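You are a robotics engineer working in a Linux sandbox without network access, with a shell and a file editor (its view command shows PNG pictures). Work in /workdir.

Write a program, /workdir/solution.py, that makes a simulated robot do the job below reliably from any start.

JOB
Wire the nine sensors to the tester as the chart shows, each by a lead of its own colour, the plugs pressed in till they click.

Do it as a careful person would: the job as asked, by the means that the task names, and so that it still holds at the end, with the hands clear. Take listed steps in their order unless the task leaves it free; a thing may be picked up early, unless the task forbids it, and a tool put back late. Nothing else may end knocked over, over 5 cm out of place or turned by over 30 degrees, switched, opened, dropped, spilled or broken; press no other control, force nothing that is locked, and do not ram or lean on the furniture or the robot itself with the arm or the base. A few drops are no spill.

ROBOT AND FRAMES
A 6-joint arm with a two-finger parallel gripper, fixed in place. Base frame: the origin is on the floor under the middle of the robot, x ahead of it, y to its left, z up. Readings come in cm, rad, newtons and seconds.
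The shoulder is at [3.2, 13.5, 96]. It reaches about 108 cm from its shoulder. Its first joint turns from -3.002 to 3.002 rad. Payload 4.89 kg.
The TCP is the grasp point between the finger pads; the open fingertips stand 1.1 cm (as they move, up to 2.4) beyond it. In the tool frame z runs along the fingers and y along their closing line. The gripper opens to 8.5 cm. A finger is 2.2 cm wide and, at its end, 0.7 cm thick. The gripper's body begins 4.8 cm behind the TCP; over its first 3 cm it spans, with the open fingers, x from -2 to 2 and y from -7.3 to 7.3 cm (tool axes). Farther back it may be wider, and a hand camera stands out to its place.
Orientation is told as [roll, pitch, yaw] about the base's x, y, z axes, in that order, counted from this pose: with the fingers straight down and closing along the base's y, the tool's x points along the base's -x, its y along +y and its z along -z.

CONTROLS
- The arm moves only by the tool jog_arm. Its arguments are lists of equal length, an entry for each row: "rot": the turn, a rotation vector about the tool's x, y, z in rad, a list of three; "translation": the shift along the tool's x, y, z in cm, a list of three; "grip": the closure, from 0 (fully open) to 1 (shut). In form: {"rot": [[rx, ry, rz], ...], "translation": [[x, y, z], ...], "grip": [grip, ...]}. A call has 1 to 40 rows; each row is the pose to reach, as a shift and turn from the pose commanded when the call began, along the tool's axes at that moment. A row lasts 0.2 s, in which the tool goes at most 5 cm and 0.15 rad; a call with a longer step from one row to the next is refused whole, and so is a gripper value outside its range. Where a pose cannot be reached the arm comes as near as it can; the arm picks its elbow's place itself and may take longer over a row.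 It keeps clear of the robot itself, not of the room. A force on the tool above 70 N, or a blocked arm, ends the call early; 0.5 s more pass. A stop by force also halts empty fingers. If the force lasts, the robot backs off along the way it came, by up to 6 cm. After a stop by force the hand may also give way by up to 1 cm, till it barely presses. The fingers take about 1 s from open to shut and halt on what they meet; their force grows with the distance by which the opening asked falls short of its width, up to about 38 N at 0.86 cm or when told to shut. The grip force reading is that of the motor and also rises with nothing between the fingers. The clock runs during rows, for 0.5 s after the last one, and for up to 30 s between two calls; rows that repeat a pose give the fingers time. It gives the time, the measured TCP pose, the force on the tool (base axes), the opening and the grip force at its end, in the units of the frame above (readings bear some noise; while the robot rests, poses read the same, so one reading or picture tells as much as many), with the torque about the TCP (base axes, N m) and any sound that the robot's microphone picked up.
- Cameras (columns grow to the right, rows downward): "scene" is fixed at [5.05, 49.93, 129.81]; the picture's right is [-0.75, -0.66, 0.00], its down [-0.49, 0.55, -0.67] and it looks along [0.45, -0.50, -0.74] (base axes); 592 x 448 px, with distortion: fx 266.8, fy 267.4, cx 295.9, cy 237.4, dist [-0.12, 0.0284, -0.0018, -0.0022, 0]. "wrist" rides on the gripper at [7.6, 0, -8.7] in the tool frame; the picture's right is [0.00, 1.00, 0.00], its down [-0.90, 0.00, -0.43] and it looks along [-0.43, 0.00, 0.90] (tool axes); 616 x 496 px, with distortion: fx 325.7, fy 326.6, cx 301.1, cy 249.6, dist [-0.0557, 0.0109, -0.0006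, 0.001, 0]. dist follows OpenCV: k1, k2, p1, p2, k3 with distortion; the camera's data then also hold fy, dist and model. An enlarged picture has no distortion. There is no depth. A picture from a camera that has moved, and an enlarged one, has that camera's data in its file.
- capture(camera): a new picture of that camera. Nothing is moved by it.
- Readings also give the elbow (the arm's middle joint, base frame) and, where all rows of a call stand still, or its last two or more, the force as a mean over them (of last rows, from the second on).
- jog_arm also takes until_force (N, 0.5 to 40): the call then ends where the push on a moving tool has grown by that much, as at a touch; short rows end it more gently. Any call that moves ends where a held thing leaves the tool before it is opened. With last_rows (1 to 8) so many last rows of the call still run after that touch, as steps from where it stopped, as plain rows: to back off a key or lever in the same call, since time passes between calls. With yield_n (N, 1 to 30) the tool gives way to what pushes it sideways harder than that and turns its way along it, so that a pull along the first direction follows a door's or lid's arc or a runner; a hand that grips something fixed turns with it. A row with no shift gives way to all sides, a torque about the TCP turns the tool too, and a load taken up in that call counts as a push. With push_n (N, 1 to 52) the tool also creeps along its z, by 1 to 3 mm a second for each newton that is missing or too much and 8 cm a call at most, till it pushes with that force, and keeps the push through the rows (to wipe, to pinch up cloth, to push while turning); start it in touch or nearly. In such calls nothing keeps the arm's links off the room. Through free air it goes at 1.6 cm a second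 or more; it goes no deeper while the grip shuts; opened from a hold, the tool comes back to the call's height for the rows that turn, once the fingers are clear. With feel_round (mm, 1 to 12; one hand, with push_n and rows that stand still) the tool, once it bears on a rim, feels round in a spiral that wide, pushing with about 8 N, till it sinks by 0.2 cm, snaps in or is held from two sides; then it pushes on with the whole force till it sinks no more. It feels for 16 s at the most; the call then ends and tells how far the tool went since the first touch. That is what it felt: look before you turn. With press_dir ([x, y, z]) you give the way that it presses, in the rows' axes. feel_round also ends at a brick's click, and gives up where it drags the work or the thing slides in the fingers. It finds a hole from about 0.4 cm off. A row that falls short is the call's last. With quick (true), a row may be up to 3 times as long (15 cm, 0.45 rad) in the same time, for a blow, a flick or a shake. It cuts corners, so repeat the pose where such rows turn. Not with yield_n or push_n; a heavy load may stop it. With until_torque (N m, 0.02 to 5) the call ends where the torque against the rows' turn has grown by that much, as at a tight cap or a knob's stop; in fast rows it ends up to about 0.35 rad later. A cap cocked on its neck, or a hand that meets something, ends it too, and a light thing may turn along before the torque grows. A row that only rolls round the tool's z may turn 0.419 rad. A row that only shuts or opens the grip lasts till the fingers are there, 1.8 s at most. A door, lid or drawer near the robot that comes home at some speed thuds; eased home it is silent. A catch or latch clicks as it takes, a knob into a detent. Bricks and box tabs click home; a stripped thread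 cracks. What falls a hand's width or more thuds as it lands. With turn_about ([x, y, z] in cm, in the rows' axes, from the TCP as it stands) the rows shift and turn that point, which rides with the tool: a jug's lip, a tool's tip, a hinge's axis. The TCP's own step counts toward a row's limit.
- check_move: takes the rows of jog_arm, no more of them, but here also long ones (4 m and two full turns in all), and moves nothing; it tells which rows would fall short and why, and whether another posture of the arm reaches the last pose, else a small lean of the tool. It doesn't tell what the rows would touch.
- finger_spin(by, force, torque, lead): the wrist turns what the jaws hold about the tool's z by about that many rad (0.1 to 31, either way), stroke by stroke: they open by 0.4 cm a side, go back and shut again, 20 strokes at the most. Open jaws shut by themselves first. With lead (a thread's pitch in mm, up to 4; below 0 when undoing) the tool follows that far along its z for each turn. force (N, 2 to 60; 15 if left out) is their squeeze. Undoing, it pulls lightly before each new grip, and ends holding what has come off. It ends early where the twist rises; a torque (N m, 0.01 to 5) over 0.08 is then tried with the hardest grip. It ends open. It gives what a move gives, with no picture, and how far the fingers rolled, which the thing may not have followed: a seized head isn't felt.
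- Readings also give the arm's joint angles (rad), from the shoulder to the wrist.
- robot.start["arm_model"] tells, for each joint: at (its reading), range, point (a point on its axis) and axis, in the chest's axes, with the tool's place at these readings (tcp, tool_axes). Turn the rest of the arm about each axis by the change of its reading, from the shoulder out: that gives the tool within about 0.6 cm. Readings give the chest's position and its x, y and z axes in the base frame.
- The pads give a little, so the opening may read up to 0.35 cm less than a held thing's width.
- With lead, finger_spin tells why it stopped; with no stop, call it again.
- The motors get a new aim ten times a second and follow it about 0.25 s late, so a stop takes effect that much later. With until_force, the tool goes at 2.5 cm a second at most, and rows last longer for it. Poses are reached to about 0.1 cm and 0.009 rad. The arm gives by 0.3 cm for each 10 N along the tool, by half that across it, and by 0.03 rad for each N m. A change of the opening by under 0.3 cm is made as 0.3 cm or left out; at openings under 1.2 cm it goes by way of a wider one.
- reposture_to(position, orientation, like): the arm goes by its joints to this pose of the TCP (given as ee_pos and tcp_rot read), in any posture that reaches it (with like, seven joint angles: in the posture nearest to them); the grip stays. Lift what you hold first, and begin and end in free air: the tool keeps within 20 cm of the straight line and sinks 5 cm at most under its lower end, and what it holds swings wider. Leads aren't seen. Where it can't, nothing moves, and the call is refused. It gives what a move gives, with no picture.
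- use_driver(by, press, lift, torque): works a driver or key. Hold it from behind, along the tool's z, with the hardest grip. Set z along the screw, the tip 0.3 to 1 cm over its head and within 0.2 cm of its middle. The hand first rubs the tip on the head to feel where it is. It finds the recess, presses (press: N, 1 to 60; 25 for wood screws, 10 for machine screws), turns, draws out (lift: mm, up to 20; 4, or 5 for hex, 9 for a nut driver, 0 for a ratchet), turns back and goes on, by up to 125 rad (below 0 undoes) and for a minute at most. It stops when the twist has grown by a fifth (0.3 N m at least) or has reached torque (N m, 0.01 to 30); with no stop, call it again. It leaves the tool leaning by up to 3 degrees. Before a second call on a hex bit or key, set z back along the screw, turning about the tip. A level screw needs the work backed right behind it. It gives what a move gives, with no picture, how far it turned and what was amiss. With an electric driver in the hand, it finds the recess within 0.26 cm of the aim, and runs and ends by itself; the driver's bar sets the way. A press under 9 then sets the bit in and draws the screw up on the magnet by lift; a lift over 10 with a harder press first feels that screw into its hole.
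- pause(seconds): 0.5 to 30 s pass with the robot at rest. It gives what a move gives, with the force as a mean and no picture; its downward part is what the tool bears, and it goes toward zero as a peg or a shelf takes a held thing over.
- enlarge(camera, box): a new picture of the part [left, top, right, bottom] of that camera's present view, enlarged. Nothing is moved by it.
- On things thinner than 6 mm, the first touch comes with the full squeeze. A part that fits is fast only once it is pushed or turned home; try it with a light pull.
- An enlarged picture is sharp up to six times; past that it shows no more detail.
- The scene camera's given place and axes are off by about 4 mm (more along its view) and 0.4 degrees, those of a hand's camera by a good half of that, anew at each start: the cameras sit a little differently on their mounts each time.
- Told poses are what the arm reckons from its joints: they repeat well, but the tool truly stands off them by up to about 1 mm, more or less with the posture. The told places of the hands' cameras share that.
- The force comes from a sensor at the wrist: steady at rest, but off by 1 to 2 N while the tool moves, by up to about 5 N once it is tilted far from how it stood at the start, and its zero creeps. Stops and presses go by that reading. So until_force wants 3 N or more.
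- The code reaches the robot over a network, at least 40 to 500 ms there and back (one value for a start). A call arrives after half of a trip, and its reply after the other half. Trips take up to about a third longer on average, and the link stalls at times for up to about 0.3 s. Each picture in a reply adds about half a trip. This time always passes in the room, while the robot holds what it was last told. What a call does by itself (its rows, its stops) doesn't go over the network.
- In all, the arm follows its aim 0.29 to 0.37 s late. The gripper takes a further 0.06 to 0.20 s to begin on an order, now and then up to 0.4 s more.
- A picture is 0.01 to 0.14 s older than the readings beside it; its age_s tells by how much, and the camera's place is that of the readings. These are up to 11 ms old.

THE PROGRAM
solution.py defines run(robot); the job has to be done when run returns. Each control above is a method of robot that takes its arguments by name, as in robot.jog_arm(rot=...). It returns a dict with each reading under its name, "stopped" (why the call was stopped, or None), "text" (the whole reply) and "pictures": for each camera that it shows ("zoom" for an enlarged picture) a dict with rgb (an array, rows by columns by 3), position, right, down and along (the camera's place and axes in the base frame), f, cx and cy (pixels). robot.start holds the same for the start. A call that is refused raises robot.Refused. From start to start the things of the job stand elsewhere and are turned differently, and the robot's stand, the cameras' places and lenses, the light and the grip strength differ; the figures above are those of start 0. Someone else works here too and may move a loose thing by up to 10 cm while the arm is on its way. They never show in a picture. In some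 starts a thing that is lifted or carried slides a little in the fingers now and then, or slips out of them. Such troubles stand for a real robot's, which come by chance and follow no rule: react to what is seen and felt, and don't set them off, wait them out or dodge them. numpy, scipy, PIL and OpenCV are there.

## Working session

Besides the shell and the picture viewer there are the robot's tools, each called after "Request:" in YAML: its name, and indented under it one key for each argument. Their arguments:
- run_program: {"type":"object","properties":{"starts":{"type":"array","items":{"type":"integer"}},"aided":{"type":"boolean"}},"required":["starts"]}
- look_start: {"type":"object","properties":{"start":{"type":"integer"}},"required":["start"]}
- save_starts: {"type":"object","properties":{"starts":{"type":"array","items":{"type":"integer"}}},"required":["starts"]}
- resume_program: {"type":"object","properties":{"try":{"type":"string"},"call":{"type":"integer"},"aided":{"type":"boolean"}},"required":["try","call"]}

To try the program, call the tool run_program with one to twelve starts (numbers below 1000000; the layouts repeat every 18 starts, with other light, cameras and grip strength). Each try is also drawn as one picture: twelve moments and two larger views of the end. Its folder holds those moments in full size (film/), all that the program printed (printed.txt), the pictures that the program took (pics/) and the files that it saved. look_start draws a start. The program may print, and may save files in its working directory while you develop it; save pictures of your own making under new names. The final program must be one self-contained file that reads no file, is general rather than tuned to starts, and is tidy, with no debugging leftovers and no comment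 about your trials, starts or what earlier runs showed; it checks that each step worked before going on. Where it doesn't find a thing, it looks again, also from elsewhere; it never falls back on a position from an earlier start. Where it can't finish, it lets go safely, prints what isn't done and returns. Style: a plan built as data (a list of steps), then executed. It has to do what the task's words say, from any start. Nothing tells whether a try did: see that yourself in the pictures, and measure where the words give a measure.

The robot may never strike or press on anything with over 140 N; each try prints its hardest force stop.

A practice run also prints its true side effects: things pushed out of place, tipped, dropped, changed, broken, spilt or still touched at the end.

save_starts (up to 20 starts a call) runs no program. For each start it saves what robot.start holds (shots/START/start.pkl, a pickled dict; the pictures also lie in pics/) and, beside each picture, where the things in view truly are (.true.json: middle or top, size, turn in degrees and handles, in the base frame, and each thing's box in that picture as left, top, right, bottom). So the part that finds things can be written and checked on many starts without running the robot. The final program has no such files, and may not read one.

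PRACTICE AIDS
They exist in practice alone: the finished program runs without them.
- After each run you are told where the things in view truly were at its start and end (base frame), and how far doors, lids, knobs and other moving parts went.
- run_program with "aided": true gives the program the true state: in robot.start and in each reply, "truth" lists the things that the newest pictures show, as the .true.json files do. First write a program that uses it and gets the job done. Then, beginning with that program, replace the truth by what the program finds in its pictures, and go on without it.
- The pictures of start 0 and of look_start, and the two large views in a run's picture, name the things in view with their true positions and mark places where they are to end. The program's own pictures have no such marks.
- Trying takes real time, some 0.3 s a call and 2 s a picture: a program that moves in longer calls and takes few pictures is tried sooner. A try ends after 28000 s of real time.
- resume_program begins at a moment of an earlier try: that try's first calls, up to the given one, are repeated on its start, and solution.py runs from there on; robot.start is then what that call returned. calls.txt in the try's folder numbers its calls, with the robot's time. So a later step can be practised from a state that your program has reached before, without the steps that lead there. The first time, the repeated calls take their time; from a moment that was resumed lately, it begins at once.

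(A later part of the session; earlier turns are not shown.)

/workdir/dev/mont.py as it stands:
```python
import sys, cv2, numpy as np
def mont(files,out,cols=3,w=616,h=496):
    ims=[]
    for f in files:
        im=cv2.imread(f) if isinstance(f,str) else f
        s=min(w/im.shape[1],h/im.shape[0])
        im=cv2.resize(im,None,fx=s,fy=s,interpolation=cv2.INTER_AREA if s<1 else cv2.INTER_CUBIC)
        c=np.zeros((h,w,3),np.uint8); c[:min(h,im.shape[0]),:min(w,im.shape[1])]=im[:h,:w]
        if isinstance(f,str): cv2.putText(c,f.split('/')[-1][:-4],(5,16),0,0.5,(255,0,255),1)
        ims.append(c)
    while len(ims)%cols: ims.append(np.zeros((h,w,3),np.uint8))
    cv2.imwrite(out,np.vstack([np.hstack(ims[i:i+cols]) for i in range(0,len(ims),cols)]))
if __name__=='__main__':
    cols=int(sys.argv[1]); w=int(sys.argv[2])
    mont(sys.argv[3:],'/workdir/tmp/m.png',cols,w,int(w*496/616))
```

Request:
run_program:
  starts: [0,1,2,3,4,5,6,7,8]
  aided: true

```text
start 0: the program ran to its end; ended at 24 s after 16 calls; force stops 0; side effects: none; picture: runs/006_start0/film.png
truly, at the start (base frame, cm): red lead middle [71.4, 18.1, 74.3]; red plug middle [65.7, 10.6, 74.7], turned -117.0 degrees; red plug middle [69.3, 8.9, 74.7], turned -80.0 degrees; yellow lead middle [64.3, 27.4, 74.3]; yellow plug middle [62.3, 18.1, 74.7], turned -91.0 degrees; yellow plug middle [66.3, 18.2, 74.7], turned -55.0 degrees; blue lead middle [65.9, -49.2, 74.3]; red lead middle [82.9, 28.1, 74.3]; red plug middle [78.3, 19.9, 74.7], turned -134.0 degrees; red plug middle [82.1, 18.7, 74.7], turned 93.0 degrees; yellow lead middle [66.4, -12.2, 74.3]; yellow plug middle [61.3, -4.2, 74.7], turned -66.0 degrees; yellow plug middle [65.0, -2.8, 74.7], turned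 -1.0 degrees; red lead middle [89.2, 28.9, 74.3]; red plug middle [86.6, 19.8, 74.7], turned 45.0 degrees; red plug middle [90.6, 19.6, 74.7], turned -62.0 degrees
truly, at the end (base frame, cm): red lead middle [71.4, 18.1, 74.3]; red plug middle [65.7, 10.6, 74.7], turned -117.0 degrees; red plug middle [69.3, 8.9, 74.7], turned -80.0 degrees; yellow lead middle [64.3, 27.4, 74.3]; yellow plug middle [62.3, 18.1, 74.7], turned -91.0 degrees; yellow plug middle [66.3, 18.2, 74.7], turned -55.0 degrees; blue lead middle [65.9, -49.2, 74.3]; blue plug middle [62.2, -40.5, 74.7], turned -76.0 degrees; blue plug middle [66.1, -39.7, 74.7], turned -11.0 degrees; red lead middle [82.9, 28.1, 74.3]; red plug middle [78.3, 19.9, 74.7], turned -134.0 degrees; red plug middle [82.1, 18.7, 74.7], turned 93.0 degrees; yellow lead middle [66.4, -12.2, 74.3]; yellow plug middle [61.3, -4.2, 74.7], turned -66.0 degrees; yellow plug middle [65.0, -2.8, 74.7], turned -1.0 degrees; blue lead middle [82.0, -45.9, 74.3]
[ 77.37  -2.42 113.16] True -0.22 -0.223 [-0.01  0.02  0.  ] [0. 2. 0.]
[ 84.83  -2.42 101.14] True -0.19 -0.194 [ 0.    0.05 -0.01] [ 0. -2.  0.]
[ 83.31 -11.75  98.15] True 0.66 0.653 [ 0.02 -0.01  0.04] [ 2.2  -2.   -1.99]
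[83.31  6.92 98.15] True -1.05 -1.058 [0.   0.01 0.03] [-1.59  3.   -3.98]
[ 83.19  -2.42 110.27] True -0.21 -0.211 [-0.02 -0.01 -0.01] [ 0.92 -1.    3.51]
[ 75.56  25.07 107.08] True -0.04 -0.037 [ 0.03 -0.06 -0.03] [ 0.1 -2.  -1. ]
[ 70.81  -2.42 105.09] True -0.24 -0.234 [0.02 0.05 0.03] [-2.2  -1.    1.99]
[ 75.56 -29.9  107.08] True -0.37 -0.37 [ 0.01  0.07 -0.01] [-4.1  1.   1. ]

start 1: the program ran to its end; ended at 22 s after 16 calls; force stops 0; side effects: none; picture: runs/006_start1/film.png
truly, at the start (base frame, cm): red lead middle [67.2, 36.7, 74.3]; red plug middle [62.7, 28.4, 74.7], turned -119.0 degrees; red plug middle [66.5, 27.3, 74.7], turned -55.0 degrees; yellow lead middle [57.8, 30.8, 74.3]; yellow plug middle [57.2, 21.4, 74.7], turned -94.0 degrees; yellow plug middle [61.2, 22.0, 74.7], turned -30.0 degrees; blue lead middle [59.3, -28.1, 74.3]; blue plug middle [56.2, -19.5, 74.7], turned -135.0 degrees; blue plug middle [60.1, -18.5, 74.7], turned 81.0 degrees; red lead middle [73.4, 36.6, 74.3]; red plug middle [70.5, 27.7, 74.7], turned -129.0 degrees; red plug middle [74.4, 27.2, 74.7], turned 66.0 degrees; yellow lead middle [60.1, -10.8, 74.3]; yellow plug middle [58.0, -1.8, 74.7], turned -115.0 degrees; yellow plug middle [62.0, -1.4, 74.7], turned -89.0 degrees; blue lead middle [76.4, -39.4, 74.3]
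truly, at the end (base frame, cm): red lead middle [67.2, 36.7, 74.3]; red plug middle [62.7, 28.4, 74.7], turned -119.0 degrees; red plug middle [66.5, 27.3, 74.7], turned -55.0 degrees; yellow lead middle [57.8, 30.8, 74.3]; yellow plug middle [57.2, 21.4, 74.7], turned -94.0 degrees; yellow plug middle [61.2, 22.0, 74.7], turned -30.0 degrees; blue lead middle [59.3, -28.1, 74.3]; blue plug middle [56.2, -19.5, 74.7], turned -135.0 degrees; blue plug middle [60.1, -18.5, 74.7], turned 81.0 degrees; red lead middle [73.4, 36.6, 74.3]; red plug middle [70.5, 27.7, 74.7], turned -129.0 degrees; red plug middle [74.4, 27.2, 74.7], turned 66.0 degrees; yellow lead middle [60.1, -10.8, 74.3]; yellow plug middle [58.0, -1.8, 74.7], turned -115.0 degrees; yellow plug middle [62.0, -1.4, 74.7], turned -89.0 degrees; blue lead middle [76.4, -39.4, 74.3]
[ 73.03   2.   113.16] True -0.17 -0.169 [0.01 0.11 0.02] [ 2. -0. -2.]
[ 80.49   2.   101.14] True -0.15 -0.148 [-0.    0.07  0.01] [0. 3. 0.]
[78.97 -7.33 98.15] True 0.69 0.689 [ 0.03 -0.02 -0.02] [-2.  3.  0.]
[78.97 11.33 98.15] True -1.0 -1.002 [ 0.04  0.02 -0.03] [-1.6   1.   -3.98]
[ 78.86   2.   110.27] True -0.17 -0.162 [-0.11  0.    0.07] [-0.56 -3.    2.63]
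[ 71.23  29.49 107.08] True 0.03 0.031 [ 0.   -0.03 -0.05] [-1.7  -2.   -2.99]
[ 66.48   2.   105.09] True -0.18 -0.18 [-0.    0.08  0.08] [ 3.   -4.    0.01]
[ 71.23 -25.49 107.08] True -0.35 -0.356 [-0.06 -0.   -0.02] [-3.7   0.01 -2.99]

start 2: the program ran to its end; ended at 25 s after 16 calls; force stops 0; side effects: none; picture: runs/006_start2/film.png
truly, at the start (base frame, cm): red lead middle [59.9, 26.1, 74.5]; red plug middle [59.0, 16.2, 74.7], turned 164.0 degrees; red plug middle [62.3, 17.7, 74.7], turned -98.0 degrees; yellow lead middle [50.6, 15.0, 74.3]; yellow plug middle [49.2, 5.7, 74.7], turned -88.0 degrees; yellow plug middle [53.2, 5.9, 74.7], turned -52.0 degrees; blue lead middle [49.7, -37.7, 74.3]; blue plug middle [48.4, -28.3, 74.7], turned -91.0 degrees; blue plug middle [52.4, -28.5, 74.7], turned -26.0 degrees; red lead middle [63.7, 24.9, 75.7]; red plug middle [67.5, 16.3, 74.7], turned -155.0 degrees; red plug middle [68.9, 17.5, 74.9], turned -142.0 degrees; yellow lead middle [51.2, -15.5, 74.3]; yellow plug middle [50.3, -6.1, 74.7], turned -93.0 degrees; yellow plug middle [54.2, -6.6, 74.7], turned -28.0 degrees; blue lead middle [68.1, -46.0, 74.4]
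truly, at the end (base frame, cm): red lead middle [59.9, 26.1, 74.5]; red plug middle [59.0, 16.2, 74.7], turned 164.0 degrees; red plug middle [62.3, 17.7, 74.7], turned -98.0 degrees; yellow lead middle [50.6, 15.0, 74.3]; yellow plug middle [49.2, 5.7, 74.7], turned -88.0 degrees; yellow plug middle [53.2, 5.9, 74.7], turned -52.0 degrees; blue lead middle [49.7, -37.7, 74.3]; blue plug middle [48.4, -28.3, 74.7], turned -91.0 degrees; blue plug middle [52.4, -28.5, 74.7], turned -26.0 degrees; red lead middle [63.7, 24.9, 75.7]; red plug middle [67.5, 16.3, 74.7], turned -155.0 degrees; red plug middle [68.9, 17.5, 74.9], turned -142.0 degrees; yellow lead middle [51.2, -15.5, 74.3]; yellow plug middle [50.3, -6.1, 74.7], turned -93.0 degrees; yellow plug middle [54.2, -6.6, 74.7], turned -28.0 degrees; blue lead middle [68.1, -46.0, 74.4]
[ 67.2   -6.83 113.16] True -0.33 -0.33 [-0.02  0.04 -0.03] [-1. -2. -0.]
[ 74.66  -6.83 101.14] True -0.28 -0.283 [-0.01 -0.03  0.01] [ 1.  1. -0.]
[ 73.14 -16.17  98.15] True 0.55 0.546 [-0.07 -0.04  0.06] [ 2.2   1.   -1.99]
[73.14  2.5  98.15] True -1.13 -1.127 [-0.01  0.01  0.01] [ 2.  3. -0.]
[ 73.03  -6.83 110.27] True -0.32 -0.321 [0.03 0.   0.02] [-1.56  1.    2.63]
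[ 65.4   20.65 107.08] True -0.08 -0.075 [-0.03 -0.03  0.06] [ 3.9 -1.   1. ]
[ 60.65  -6.83 105.09] True -0.35 -0.356 [-0.03  0.08 -0.15] [-6.8   1.01 -1.99]
[ 65.4  -34.32 107.08] True -0.5 -0.501 [ 0.02 -0.   -0.08] [-3.  3.  0.]

start 3: the program ran to its end; ended at 24 s after 16 calls; force stops 0; side effects: none; picture: runs/006_start3/film.png
truly, at the start (base frame, cm): red lead middle [61.9, 35.1, 74.3]; red plug middle [60.1, 25.9, 74.7], turned -90.0 degrees; red plug middle [64.1, 26.0, 74.7], turned -54.0 degrees; yellow lead middle [54.6, 31.2, 74.3]; yellow plug middle [50.2, 22.8, 74.7], turned -107.0 degrees; yellow plug middle [54.0, 21.7, 74.7], turned -71.0 degrees; blue lead middle [45.5, -38.5, 74.2]; blue plug middle [49.0, -29.7, 74.7], turned -122.0 degrees; blue plug middle [52.4, -31.9, 74.7], turned -21.0 degrees; red lead middle [68.6, 39.2, 74.3]; red plug middle [67.9, 29.8, 74.7], turned -83.0 degrees; red plug middle [71.9, 30.3, 74.7], turned -47.0 degrees; yellow lead middle [54.3, -12.9, 74.3]; yellow plug middle [51.9, -4.9, 74.7], turned -130.0 degrees; yellow plug middle [55.9, -4.5, 74.7], turned -63.0 degrees; blue lead middle [56.6, -28.1, 74.3]
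truly, at the end (base frame, cm): red lead middle [61.9, 35.1, 74.3]; red plug middle [60.1, 25.9, 74.7], turned -90.0 degrees; red plug middle [64.1, 26.0, 74.7], turned -54.0 degrees; yellow lead middle [54.6, 31.2, 74.3]; yellow plug middle [50.2, 22.8, 74.7], turned -107.0 degrees; yellow plug middle [54.0, 21.7, 74.7], turned -71.0 degrees; blue lead middle [45.5, -38.5, 74.2]; blue plug middle [49.0, -29.7, 74.7], turned -122.0 degrees; blue plug middle [52.4, -31.9, 74.7], turned -21.0 degrees; red lead middle [68.6, 39.2, 74.3]; red plug middle [67.9, 29.8, 74.7], turned -83.0 degrees; red plug middle [71.9, 30.3, 74.7], turned -47.0 degrees; yellow lead middle [54.3, -12.9, 74.3]; yellow plug middle [51.9, -4.9, 74.7], turned -130.0 degrees; yellow plug middle [55.9, -4.5, 74.7], turned -63.0 degrees; blue lead middle [56.6, -28.1, 74.3]
[ 62.7    3.   113.16] True -0.19 -0.183 [ 0.05  0.02 -0.01] [2. 0. 0.]
[ 70.16   3.   101.14] True -0.16 -0.155 [ 0.    0.05 -0.03] [0. 5. 0.]
[68.64 -6.33 98.15] True 0.66 0.66 [ 0.02 -0.06  0.04] [-2.4   1.    3.98]
[68.64 12.33 98.15] True -0.98 -0.981 [-0.04  0.03 -0.02] [ 2.    5.   -0.01]
[ 68.53   3.   110.27] True -0.18 -0.183 [-0.05 -0.03 -0.03] [-4.04 -3.    1.75]
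[ 60.9   30.49 107.08] True 0.09 0.087 [-0.07 -0.04 -0.06] [ 0.1   1.   -0.99]
[ 56.15   3.   105.09] True -0.2 -0.201 [-0.08 -0.02 -0.02] [-4.   -4.   -0.01]
[ 60.9  -24.49 107.08] True -0.43 -0.426 [-0.01 -0.08  0.03] [-0.1   2.    0.99]

start 4: the program ran to its end; ended at 25 s after 16 calls; force stops 0; side effects: none; picture: runs/006_start4/film.png
truly, at the start (base frame, cm): red lead middle [69.3, 27.5, 74.3]; red plug middle [65.0, 19.0, 74.7], turned -106.0 degrees; red plug middle [68.9, 18.1, 74.7], turned -70.0 degrees; yellow lead middle [60.3, 36.8, 74.3]; yellow plug middle [58.0, 27.6, 74.7], turned -93.0 degrees; yellow plug middle [62.0, 27.5, 74.7], turned -56.0 degrees; blue lead middle [60.2, -32.4, 74.3]; blue plug middle [59.4, -23.0, 74.7], turned -94.0 degrees; blue plug middle [63.4, -23.5, 74.7], turned -29.0 degrees; red lead middle [79.0, 42.8, 74.3]; red plug middle [77.9, 33.4, 74.7], turned -86.0 degrees; red plug middle [81.9, 33.8, 74.7], turned -50.0 degrees; yellow lead middle [68.3, -0.4, 74.3]; yellow plug middle [65.8, 8.7, 74.7], turned -84.0 degrees; yellow plug middle [69.8, 8.9, 74.7], turned -19.0 degrees; blue lead middle [79.4, -34.4, 74.3]
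truly, at the end (base frame, cm): red lead middle [69.3, 27.5, 74.3]; red plug middle [65.0, 19.0, 74.7], turned -106.0 degrees; red plug middle [68.9, 18.1, 74.7], turned -70.0 degrees; yellow lead middle [60.3, 36.8, 74.3]; yellow plug middle [58.0, 27.6, 74.7], turned -93.0 degrees; yellow plug middle [62.0, 27.5, 74.7], turned -56.0 degrees; blue lead middle [60.2, -32.4, 74.3]; blue plug middle [59.4, -23.0, 74.7], turned -94.0 degrees; blue plug middle [63.4, -23.5, 74.7], turned -29.0 degrees; red lead middle [79.0, 42.8, 74.3]; red plug middle [77.9, 33.4, 74.7], turned -86.0 degrees; red plug middle [81.9, 33.8, 74.7], turned -50.0 degrees; yellow lead middle [68.3, -0.4, 74.3]; yellow plug middle [65.8, 8.7, 74.7], turned -84.0 degrees; yellow plug middle [69.8, 8.9, 74.7], turned -19.0 degrees; blue lead middle [79.4, -34.4, 74.3]
[ 77.2    2.25 113.16] True -0.16 -0.157 [0.02 0.04 0.  ] [-2.  2.  0.]
[ 84.66   2.25 101.14] True -0.14 -0.138 [-0.02  0.03  0.  ] [0. 1. 0.]
[83.14 -7.08 98.15] True 0.71 0.712 [0.05 0.05 0.01] [ 2.  3. -0.]
[83.14 11.58 98.15] True -0.99 -0.991 [-0.01  0.04 -0.  ] [-0.2   3.    1.99]
[ 83.03   2.25 110.27] True -0.15 -0.15 [-0.06 -0.02  0.03] [-0.04 -4.    1.75]
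[ 75.4   29.74 107.08] True 0.03 0.028 [ 0.03 -0.07 -0.01] [ 4.9 -2.   1. ]
[ 70.65   2.25 105.09] True -0.17 -0.173 [-0.02 -0.03 -0.09] [-3.5   0.01 -4.98]
[ 75.4  -25.24 107.08] True -0.32 -0.319 [-0.03  0.06 -0.04] [ 3.3   3.   -2.99]

start 5: the program ran to its end; ended at 24 s after 16 calls; force stops 0; side effects: none; picture: runs/006_start5/film.png
truly, at the start (base frame, cm): red lead middle [18.5, 49.0, 74.3]; red plug middle [25.8, 42.9, 74.7], turned -27.0 degrees; red plug middle [27.6, 46.4, 74.7], turned 5.0 degrees; yellow lead middle [11.2, 60.8, 74.3]; yellow plug middle [18.7, 55.1, 74.7], turned -26.0 degrees; yellow plug middle [20.4, 58.7, 74.7], turned 10.0 degrees; blue lead middle [61.2, 4.9, 74.3]; blue plug middle [57.3, 13.5, 74.7], turned -77.0 degrees; blue plug middle [61.2, 14.3, 74.7], turned 20.0 degrees; red lead middle [20.9, 70.0, 74.3]; red plug middle [27.5, 63.3, 74.7], turned -35.0 degrees; red plug middle [29.7, 66.7, 74.7], turned 2.0 degrees; yellow lead middle [39.6, 30.8, 74.3]; yellow plug middle [32.3, 36.9, 74.7], turned -49.0 degrees; yellow plug middle [35.4, 39.4, 74.7], turned 16.0 degrees; blue lead middle [76.5, 19.5, 74.3]
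truly, at the end (base frame, cm): red lead middle [18.5, 49.0, 74.3]; red plug middle [25.8, 42.9, 74.7], turned -27.0 degrees; red plug middle [27.6, 46.4, 74.7], turned 5.0 degrees; yellow plug middle [18.7, 55.1, 74.7], turned -26.0 degrees; yellow plug middle [20.4, 58.7, 74.7], turned 10.0 degrees; blue lead middle [61.2, 4.9, 74.3]; blue plug middle [57.3, 13.5, 74.7], turned -77.0 degrees; blue plug middle [61.2, 14.3, 74.7], turned 20.0 degrees; red lead middle [20.9, 70.0, 74.3]; red plug middle [27.5, 63.3, 74.7], turned -35.0 degrees; red plug middle [29.7, 66.7, 74.7], turned 2.0 degrees; yellow lead middle [39.6, 30.8, 74.3]; yellow plug middle [32.3, 36.9, 74.7], turned -49.0 degrees; yellow plug middle [35.4, 39.4, 74.7], turned 16.0 degrees; blue lead middle [76.5, 19.5, 74.3]; blue plug middle [68.5, 24.6, 74.7], turned -42.0 degrees
[ 45.53  44.   113.16] True -0.16 -0.161 [ 0.02 -0.02 -0.01] [-7.   -2.    0.32]
[ 50.89  49.18 101.14] True -0.13 -0.131 [ 0.03 -0.    0.  ] [1.76 6.   2.3 ]
[56.29 41.42 98.15] True 0.69 0.691 [ 0.03 -0.04  0.08] [ 1.67 -2.    3.31]
[43.31 54.84 98.15] True -0.97 -0.967 [-0.   -0.01 -0.06] [ 3.17  2.   -1.67]
[ 49.72  48.05 110.27] True -0.15 -0.157 [-0.02 -0.04  0.01] [-3.8   1.   -1.47]
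[ 25.13  62.51 107.08] True 0.1 0.099 [-0.06 -0.09  0.01] [ 2.67 -4.    3.31]
[ 40.82  39.45 105.09] True -0.17 -0.168 [ 0.08  0.05 -0.06] [-0.23  1.    2.31]
[ 63.33  22.98 107.08] True -0.39 -0.391 [-0.    0.15 -0.03] [ 0.36 -6.   -3.66]

start 6: the program ran to its end; ended at 25 s after 16 calls; force stops 0; side effects: none; picture: runs/006_start6/film.png
truly, at the start (base frame, cm): red lead middle [69.7, 38.4, 74.3]; red plug middle [67.6, 29.2, 74.7], turned -84.0 degrees; red plug middle [71.6, 29.2, 74.7], turned -24.0 degrees; yellow lead middle [57.4, 22.4, 74.3]; yellow plug middle [60.5, 13.5, 74.7], turned -98.0 degrees; yellow plug middle [63.9, 15.5, 74.7], turned -71.0 degrees; blue lead middle [60.0, -37.2, 74.3]; blue plug middle [59.0, -27.8, 74.7], turned -93.0 degrees; blue plug middle [62.9, -28.2, 74.7], turned -28.0 degrees; red lead middle [75.7, 36.3, 74.3]; red plug middle [77.0, 26.9, 74.7], turned 129.0 degrees; red plug middle [80.7, 28.3, 74.7], turned -54.0 degrees; yellow lead middle [65.9, -0.3, 74.3]; yellow plug middle [66.0, 9.1, 74.7], turned -100.0 degrees; yellow plug middle [69.9, 8.2, 74.7], turned -35.0 degrees; blue lead middle [79.3, -41.2, 74.3]
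truly, at the end (base frame, cm): red lead middle [69.7, 38.4, 74.3]; red plug middle [67.6, 29.2, 74.7], turned -84.0 degrees; red plug middle [71.6, 29.2, 74.7], turned -24.0 degrees; yellow lead middle [57.4, 22.4, 74.3]; yellow plug middle [60.5, 13.5, 74.7], turned -98.0 degrees; yellow plug middle [63.9, 15.5, 74.7], turned -71.0 degrees; blue lead middle [60.0, -37.2, 74.3]; blue plug middle [59.0, -27.8, 74.7], turned -93.0 degrees; blue plug middle [62.9, -28.2, 74.7], turned -28.0 degrees; red lead middle [75.7, 36.3, 74.3]; red plug middle [77.0, 26.9, 74.7], turned 129.0 degrees; red plug middle [80.7, 28.3, 74.7], turned -54.0 degrees; yellow lead middle [65.9, -0.3, 74.3]; yellow plug middle [66.0, 9.1, 74.7], turned -100.0 degrees; yellow plug middle [69.9, 8.2, 74.7], turned -35.0 degrees; blue lead middle [79.3, -41.2, 74.3]
[ 78.03   3.42 113.16] True -0.14 -0.14 [-0.    0.02  0.07] [0. 0. 0.]
[ 85.49   3.42 101.14] True -0.12 -0.124 [ 0.03 -0.03  0.02] [-2.  1.  0.]
[83.97 -5.92 98.15] True 0.73 0.73 [-0.03  0.04  0.02] [-2. -1. -0.]
[83.97 12.75 98.15] True -0.98 -0.983 [ 0.05  0.04 -0.03] [-3.8   3.   -1.98]
[ 83.86   3.42 110.27] True -0.13 -0.134 [-0.03  0.01 -0.  ] [-0.96  2.   -1.76]
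[ 76.23  30.9  107.08] True 0.04 0.038 [ 0.08 -0.1   0.  ] [ 1.9 -6.   1. ]
[ 71.48   3.42 105.09] True -0.15 -0.147 [-0.02  0.08 -0.02] [ 2.  3. -0.]
[ 76.23 -24.07 107.08] True -0.3 -0.298 [-0.06 -0.   -0.06] [-0.3   1.    2.98]

start 7: the program ran to its end; ended at 22 s after 16 calls; force stops 0; side effects: none; picture: runs/006_start7/film.png
truly, at the start (base frame, cm): red lead middle [58.6, 30.0, 74.3]; red plug middle [58.7, 20.6, 74.7], turned -78.0 degrees; red plug middle [62.6, 21.5, 74.7], turned -42.0 degrees; yellow lead middle [69.7, 37.4, 74.3]; yellow plug middle [66.9, 28.4, 74.7], turned -97.0 degrees; yellow plug middle [70.9, 28.0, 74.7], turned -60.0 degrees; blue lead middle [57.1, -21.3, 74.3]; blue plug middle [59.2, -12.1, 74.7], turned -23.0 degrees; blue plug middle [62.8, -13.7, 74.7], turned 9.0 degrees; red lead middle [82.9, 42.7, 74.3]; red plug middle [77.6, 34.6, 74.7], turned 64.0 degrees; red plug middle [81.8, 33.6, 74.7], turned -137.0 degrees; yellow lead middle [63.6, -6.1, 74.3]; yellow plug middle [63.8, 3.4, 74.7], turned -81.0 degrees; yellow plug middle [67.5, 1.8, 74.7], turned -69.0 degrees; blue lead middle [81.6, -35.1, 74.7]
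truly, at the end (base frame, cm): red lead middle [58.6, 30.0, 74.3]; red plug middle [58.7, 20.6, 74.7], turned -78.0 degrees; red plug middle [62.6, 21.5, 74.7], turned -42.0 degrees; yellow lead middle [69.7, 37.4, 74.3]; yellow plug middle [66.9, 28.4, 74.7], turned -97.0 degrees; yellow plug middle [70.9, 28.0, 74.7], turned -60.0 degrees; blue lead middle [57.1, -21.3, 74.3]; blue plug middle [59.2, -12.1, 74.7], turned -23.0 degrees; blue plug middle [62.8, -13.7, 74.7], turned 9.0 degrees; red lead middle [82.9, 42.7, 74.3]; yellow lead middle [63.6, -6.1, 74.3]; yellow plug middle [63.8, 3.4, 74.7], turned -81.0 degrees; yellow plug middle [67.5, 1.8, 74.7], turned -69.0 degrees; blue lead middle [81.6, -35.1, 74.7]; blue plug middle [78.3, -26.2, 74.9], turned -80.0 degrees; blue plug middle [81.6, -25.8, 74.7], turned -78.0 degrees
[ 77.7    2.67 113.16] True -0.15 -0.152 [-0.05 -0.03 -0.06] [-2.  2.  0.]
[ 85.16   2.67 101.14] True -0.13 -0.129 [ 0.02  0.05 -0.01] [ 4. -0.  0.]
[83.64 -6.67 98.15] True 0.72 0.717 [0.01 0.02 0.01] [ 3.1  3.  -1. ]
[83.64 12.   98.15] True -0.99 -0.984 [-0.01  0.04 -0.02] [-0.3   1.    2.98]
[ 83.53   2.67 110.27] True -0.14 -0.143 [ 0.03 -0.05 -0.03] [-1.04 -1.    1.75]
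[ 75.9   30.15 107.08] True 0.03 0.03 [-0.06  0.05  0.03] [ 2.1  -2.   -0.99]
[ 71.15   2.67 105.09] True -0.16 -0.161 [-0.01 -0.03  0.  ] [-1.8   1.   -1.99]
[ 75.9  -24.82 107.08] True -0.31 -0.316 [-0.03 -0.01  0.  ] [-4.7  -0.99 -2.99]

start 8: the program ran to its end; ended at 27 s after 16 calls; force stops 0; side effects: none; picture: runs/006_start8/film.png
truly, at the start (base frame, cm): red lead middle [54.3, 17.6, 74.3]; red plug middle [54.1, 8.1, 74.7], turned -72.0 degrees; red plug middle [58.1, 8.9, 74.7], turned -27.0 degrees; yellow lead middle [55.9, 29.6, 74.3]; yellow plug middle [53.3, 20.5, 74.7], turned -94.0 degrees; yellow plug middle [57.3, 20.3, 74.7], turned -43.0 degrees; blue lead middle [57.4, -51.4, 74.3]; blue plug middle [53.4, -42.8, 74.7], turned -74.0 degrees; blue plug middle [57.3, -41.9, 74.7], turned -9.0 degrees; red lead middle [74.6, 28.0, 74.3]; red plug middle [73.2, 18.6, 74.7], turned -87.0 degrees; red plug middle [77.2, 18.9, 74.7], turned -51.0 degrees; yellow lead middle [63.5, -23.2, 74.3]; yellow plug middle [59.0, -14.8, 74.7], turned -71.0 degrees; yellow plug middle [62.8, -13.7, 74.7], turned -6.0 degrees; blue lead middle [76.3, -48.4, 74.3]
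truly, at the end (base frame, cm): red lead middle [54.3, 17.6, 74.3]; red plug middle [54.1, 8.1, 74.7], turned -72.0 degrees; red plug middle [58.1, 8.9, 74.7], turned -27.0 degrees; yellow lead middle [55.9, 29.6, 74.3]; yellow plug middle [53.3, 20.5, 74.7], turned -94.0 degrees; yellow plug middle [57.3, 20.3, 74.7], turned -43.0 degrees; blue lead middle [57.4, -51.4, 74.3]; blue plug middle [53.4, -42.8, 74.7], turned -74.0 degrees; blue plug middle [57.3, -41.9, 74.7], turned -9.0 degrees; red lead middle [74.6, 28.0, 74.3]; red plug middle [73.2, 18.6, 74.7], turned -87.0 degrees; red plug middle [77.2, 18.9, 74.7], turned -51.0 degrees; yellow lead middle [63.5, -23.2, 74.3]; yellow plug middle [59.0, -14.8, 74.7], turned -71.0 degrees; yellow plug middle [62.8, -13.7, 74.7], turned -6.0 degrees; blue lead middle [76.3, -48.4, 74.3]
[ 73.2  -10.08 113.16] True -0.35 -0.346 [-0.01  0.04  0.05] [0. 2. 0.]
[ 80.66 -10.08 101.14] True -0.3 -0.302 [0.01 0.02 0.03] [-3. -1. -0.]
[ 79.14 -19.42  98.15] True 0.54 0.543 [ 0.04 -0.05  0.02] [-2.  3.  0.]
[79.14 -0.75 98.15] True -1.16 -1.161 [-0.   -0.01 -0.05] [-0.2   0.    1.99]
[ 79.03 -10.08 110.27] True -0.34 -0.337 [ 0.   -0.03 -0.02] [-0.96 -3.   -1.75]
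[ 71.4   17.4  107.08] True -0.13 -0.131 [-0.08  0.16 -0.02] [ 7.1   3.   -1.01]
[ 66.65 -10.08 105.09] True -0.37 -0.372 [-0.06 -0.04  0.01] [-2.8  -2.   -1.99]
[ 71.4  -37.57 107.08] True -0.48 -0.483 [-0.03  0.03 -0.01] [-3.9   3.   -0.99]
```

```bash
cd /workdir; ls -l --time-style=full-iso runs/*/printed.txt | tail -9; cat runs/006_start0/printed.txt
```

```text
-rw-r--r-- 1 agent agent  615 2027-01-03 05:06:52.949873973 +0000 runs/006_start0/printed.txt
-rw-r--r-- 1 agent agent  612 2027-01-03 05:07:05.593874435 +0000 runs/006_start1/printed.txt
-rw-r--r-- 1 agent agent  611 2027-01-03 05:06:54.337874023 +0000 runs/006_start2/printed.txt
-rw-r--r-- 1 agent agent  618 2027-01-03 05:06:53.545873994 +0000 runs/006_start3/printed.txt
-rw-r--r-- 1 agent agent  607 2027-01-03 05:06:40.041873501 +0000 runs/006_start4/printed.txt
-rw-r--r-- 1 agent agent  634 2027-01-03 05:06:40.629873522 +0000 runs/006_start5/printed.txt
-rw-r--r-- 1 agent agent  605 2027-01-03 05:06:40.129873504 +0000 runs/006_start6/printed.txt
-rw-r--r-- 1 agent agent  619 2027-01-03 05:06:53.061873977 +0000 runs/006_start7/printed.txt
-rw-r--r-- 1 agent agent  618 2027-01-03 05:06:40.509873518 +0000 runs/006_start8/printed.txt
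[ 77.37  -2.42 113.16] True -0.22 -0.223 [-0.01  0.02  0.  ] [0. 2. 0.]
[ 84.83  -2.42 101.14] True -0.19 -0.194 [ 0.    0.05 -0.01] [ 0. -2.  0.]
[ 83.31 -11.75  98.15] True 0.66 0.653 [ 0.02 -0.01  0.04] [ 2.2  -2.   -1.99]
[83.31  6.92 98.15] True -1.05 -1.058 [0.   0.01 0.03] [-1.59  3.   -3.98]
[ 83.19  -2.42 110.27] True -0.21 -0.211 [-0.02 -0.01 -0.01] [ 0.92 -1.    3.51]
[ 75.56  25.07 107.08] True -0.04 -0.037 [ 0.03 -0.06 -0.03] [ 0.1 -2.  -1. ]
[ 70.81  -2.42 105.09] True -0.24 -0.234 [0.02 0.05 0.03] [-2.2  -1.    1.99]
[ 75.56 -29.9  107.08] True -0.37 -0.37 [ 0.01  0.07 -0.01] [-4.1  1.   1. ]
```

```bash
cd /workdir
python3 dev/mont.py 4 470 $(ls runs/006_start4/pics/*.png | tail -n +3) && echo ok
```

```text
ok
```

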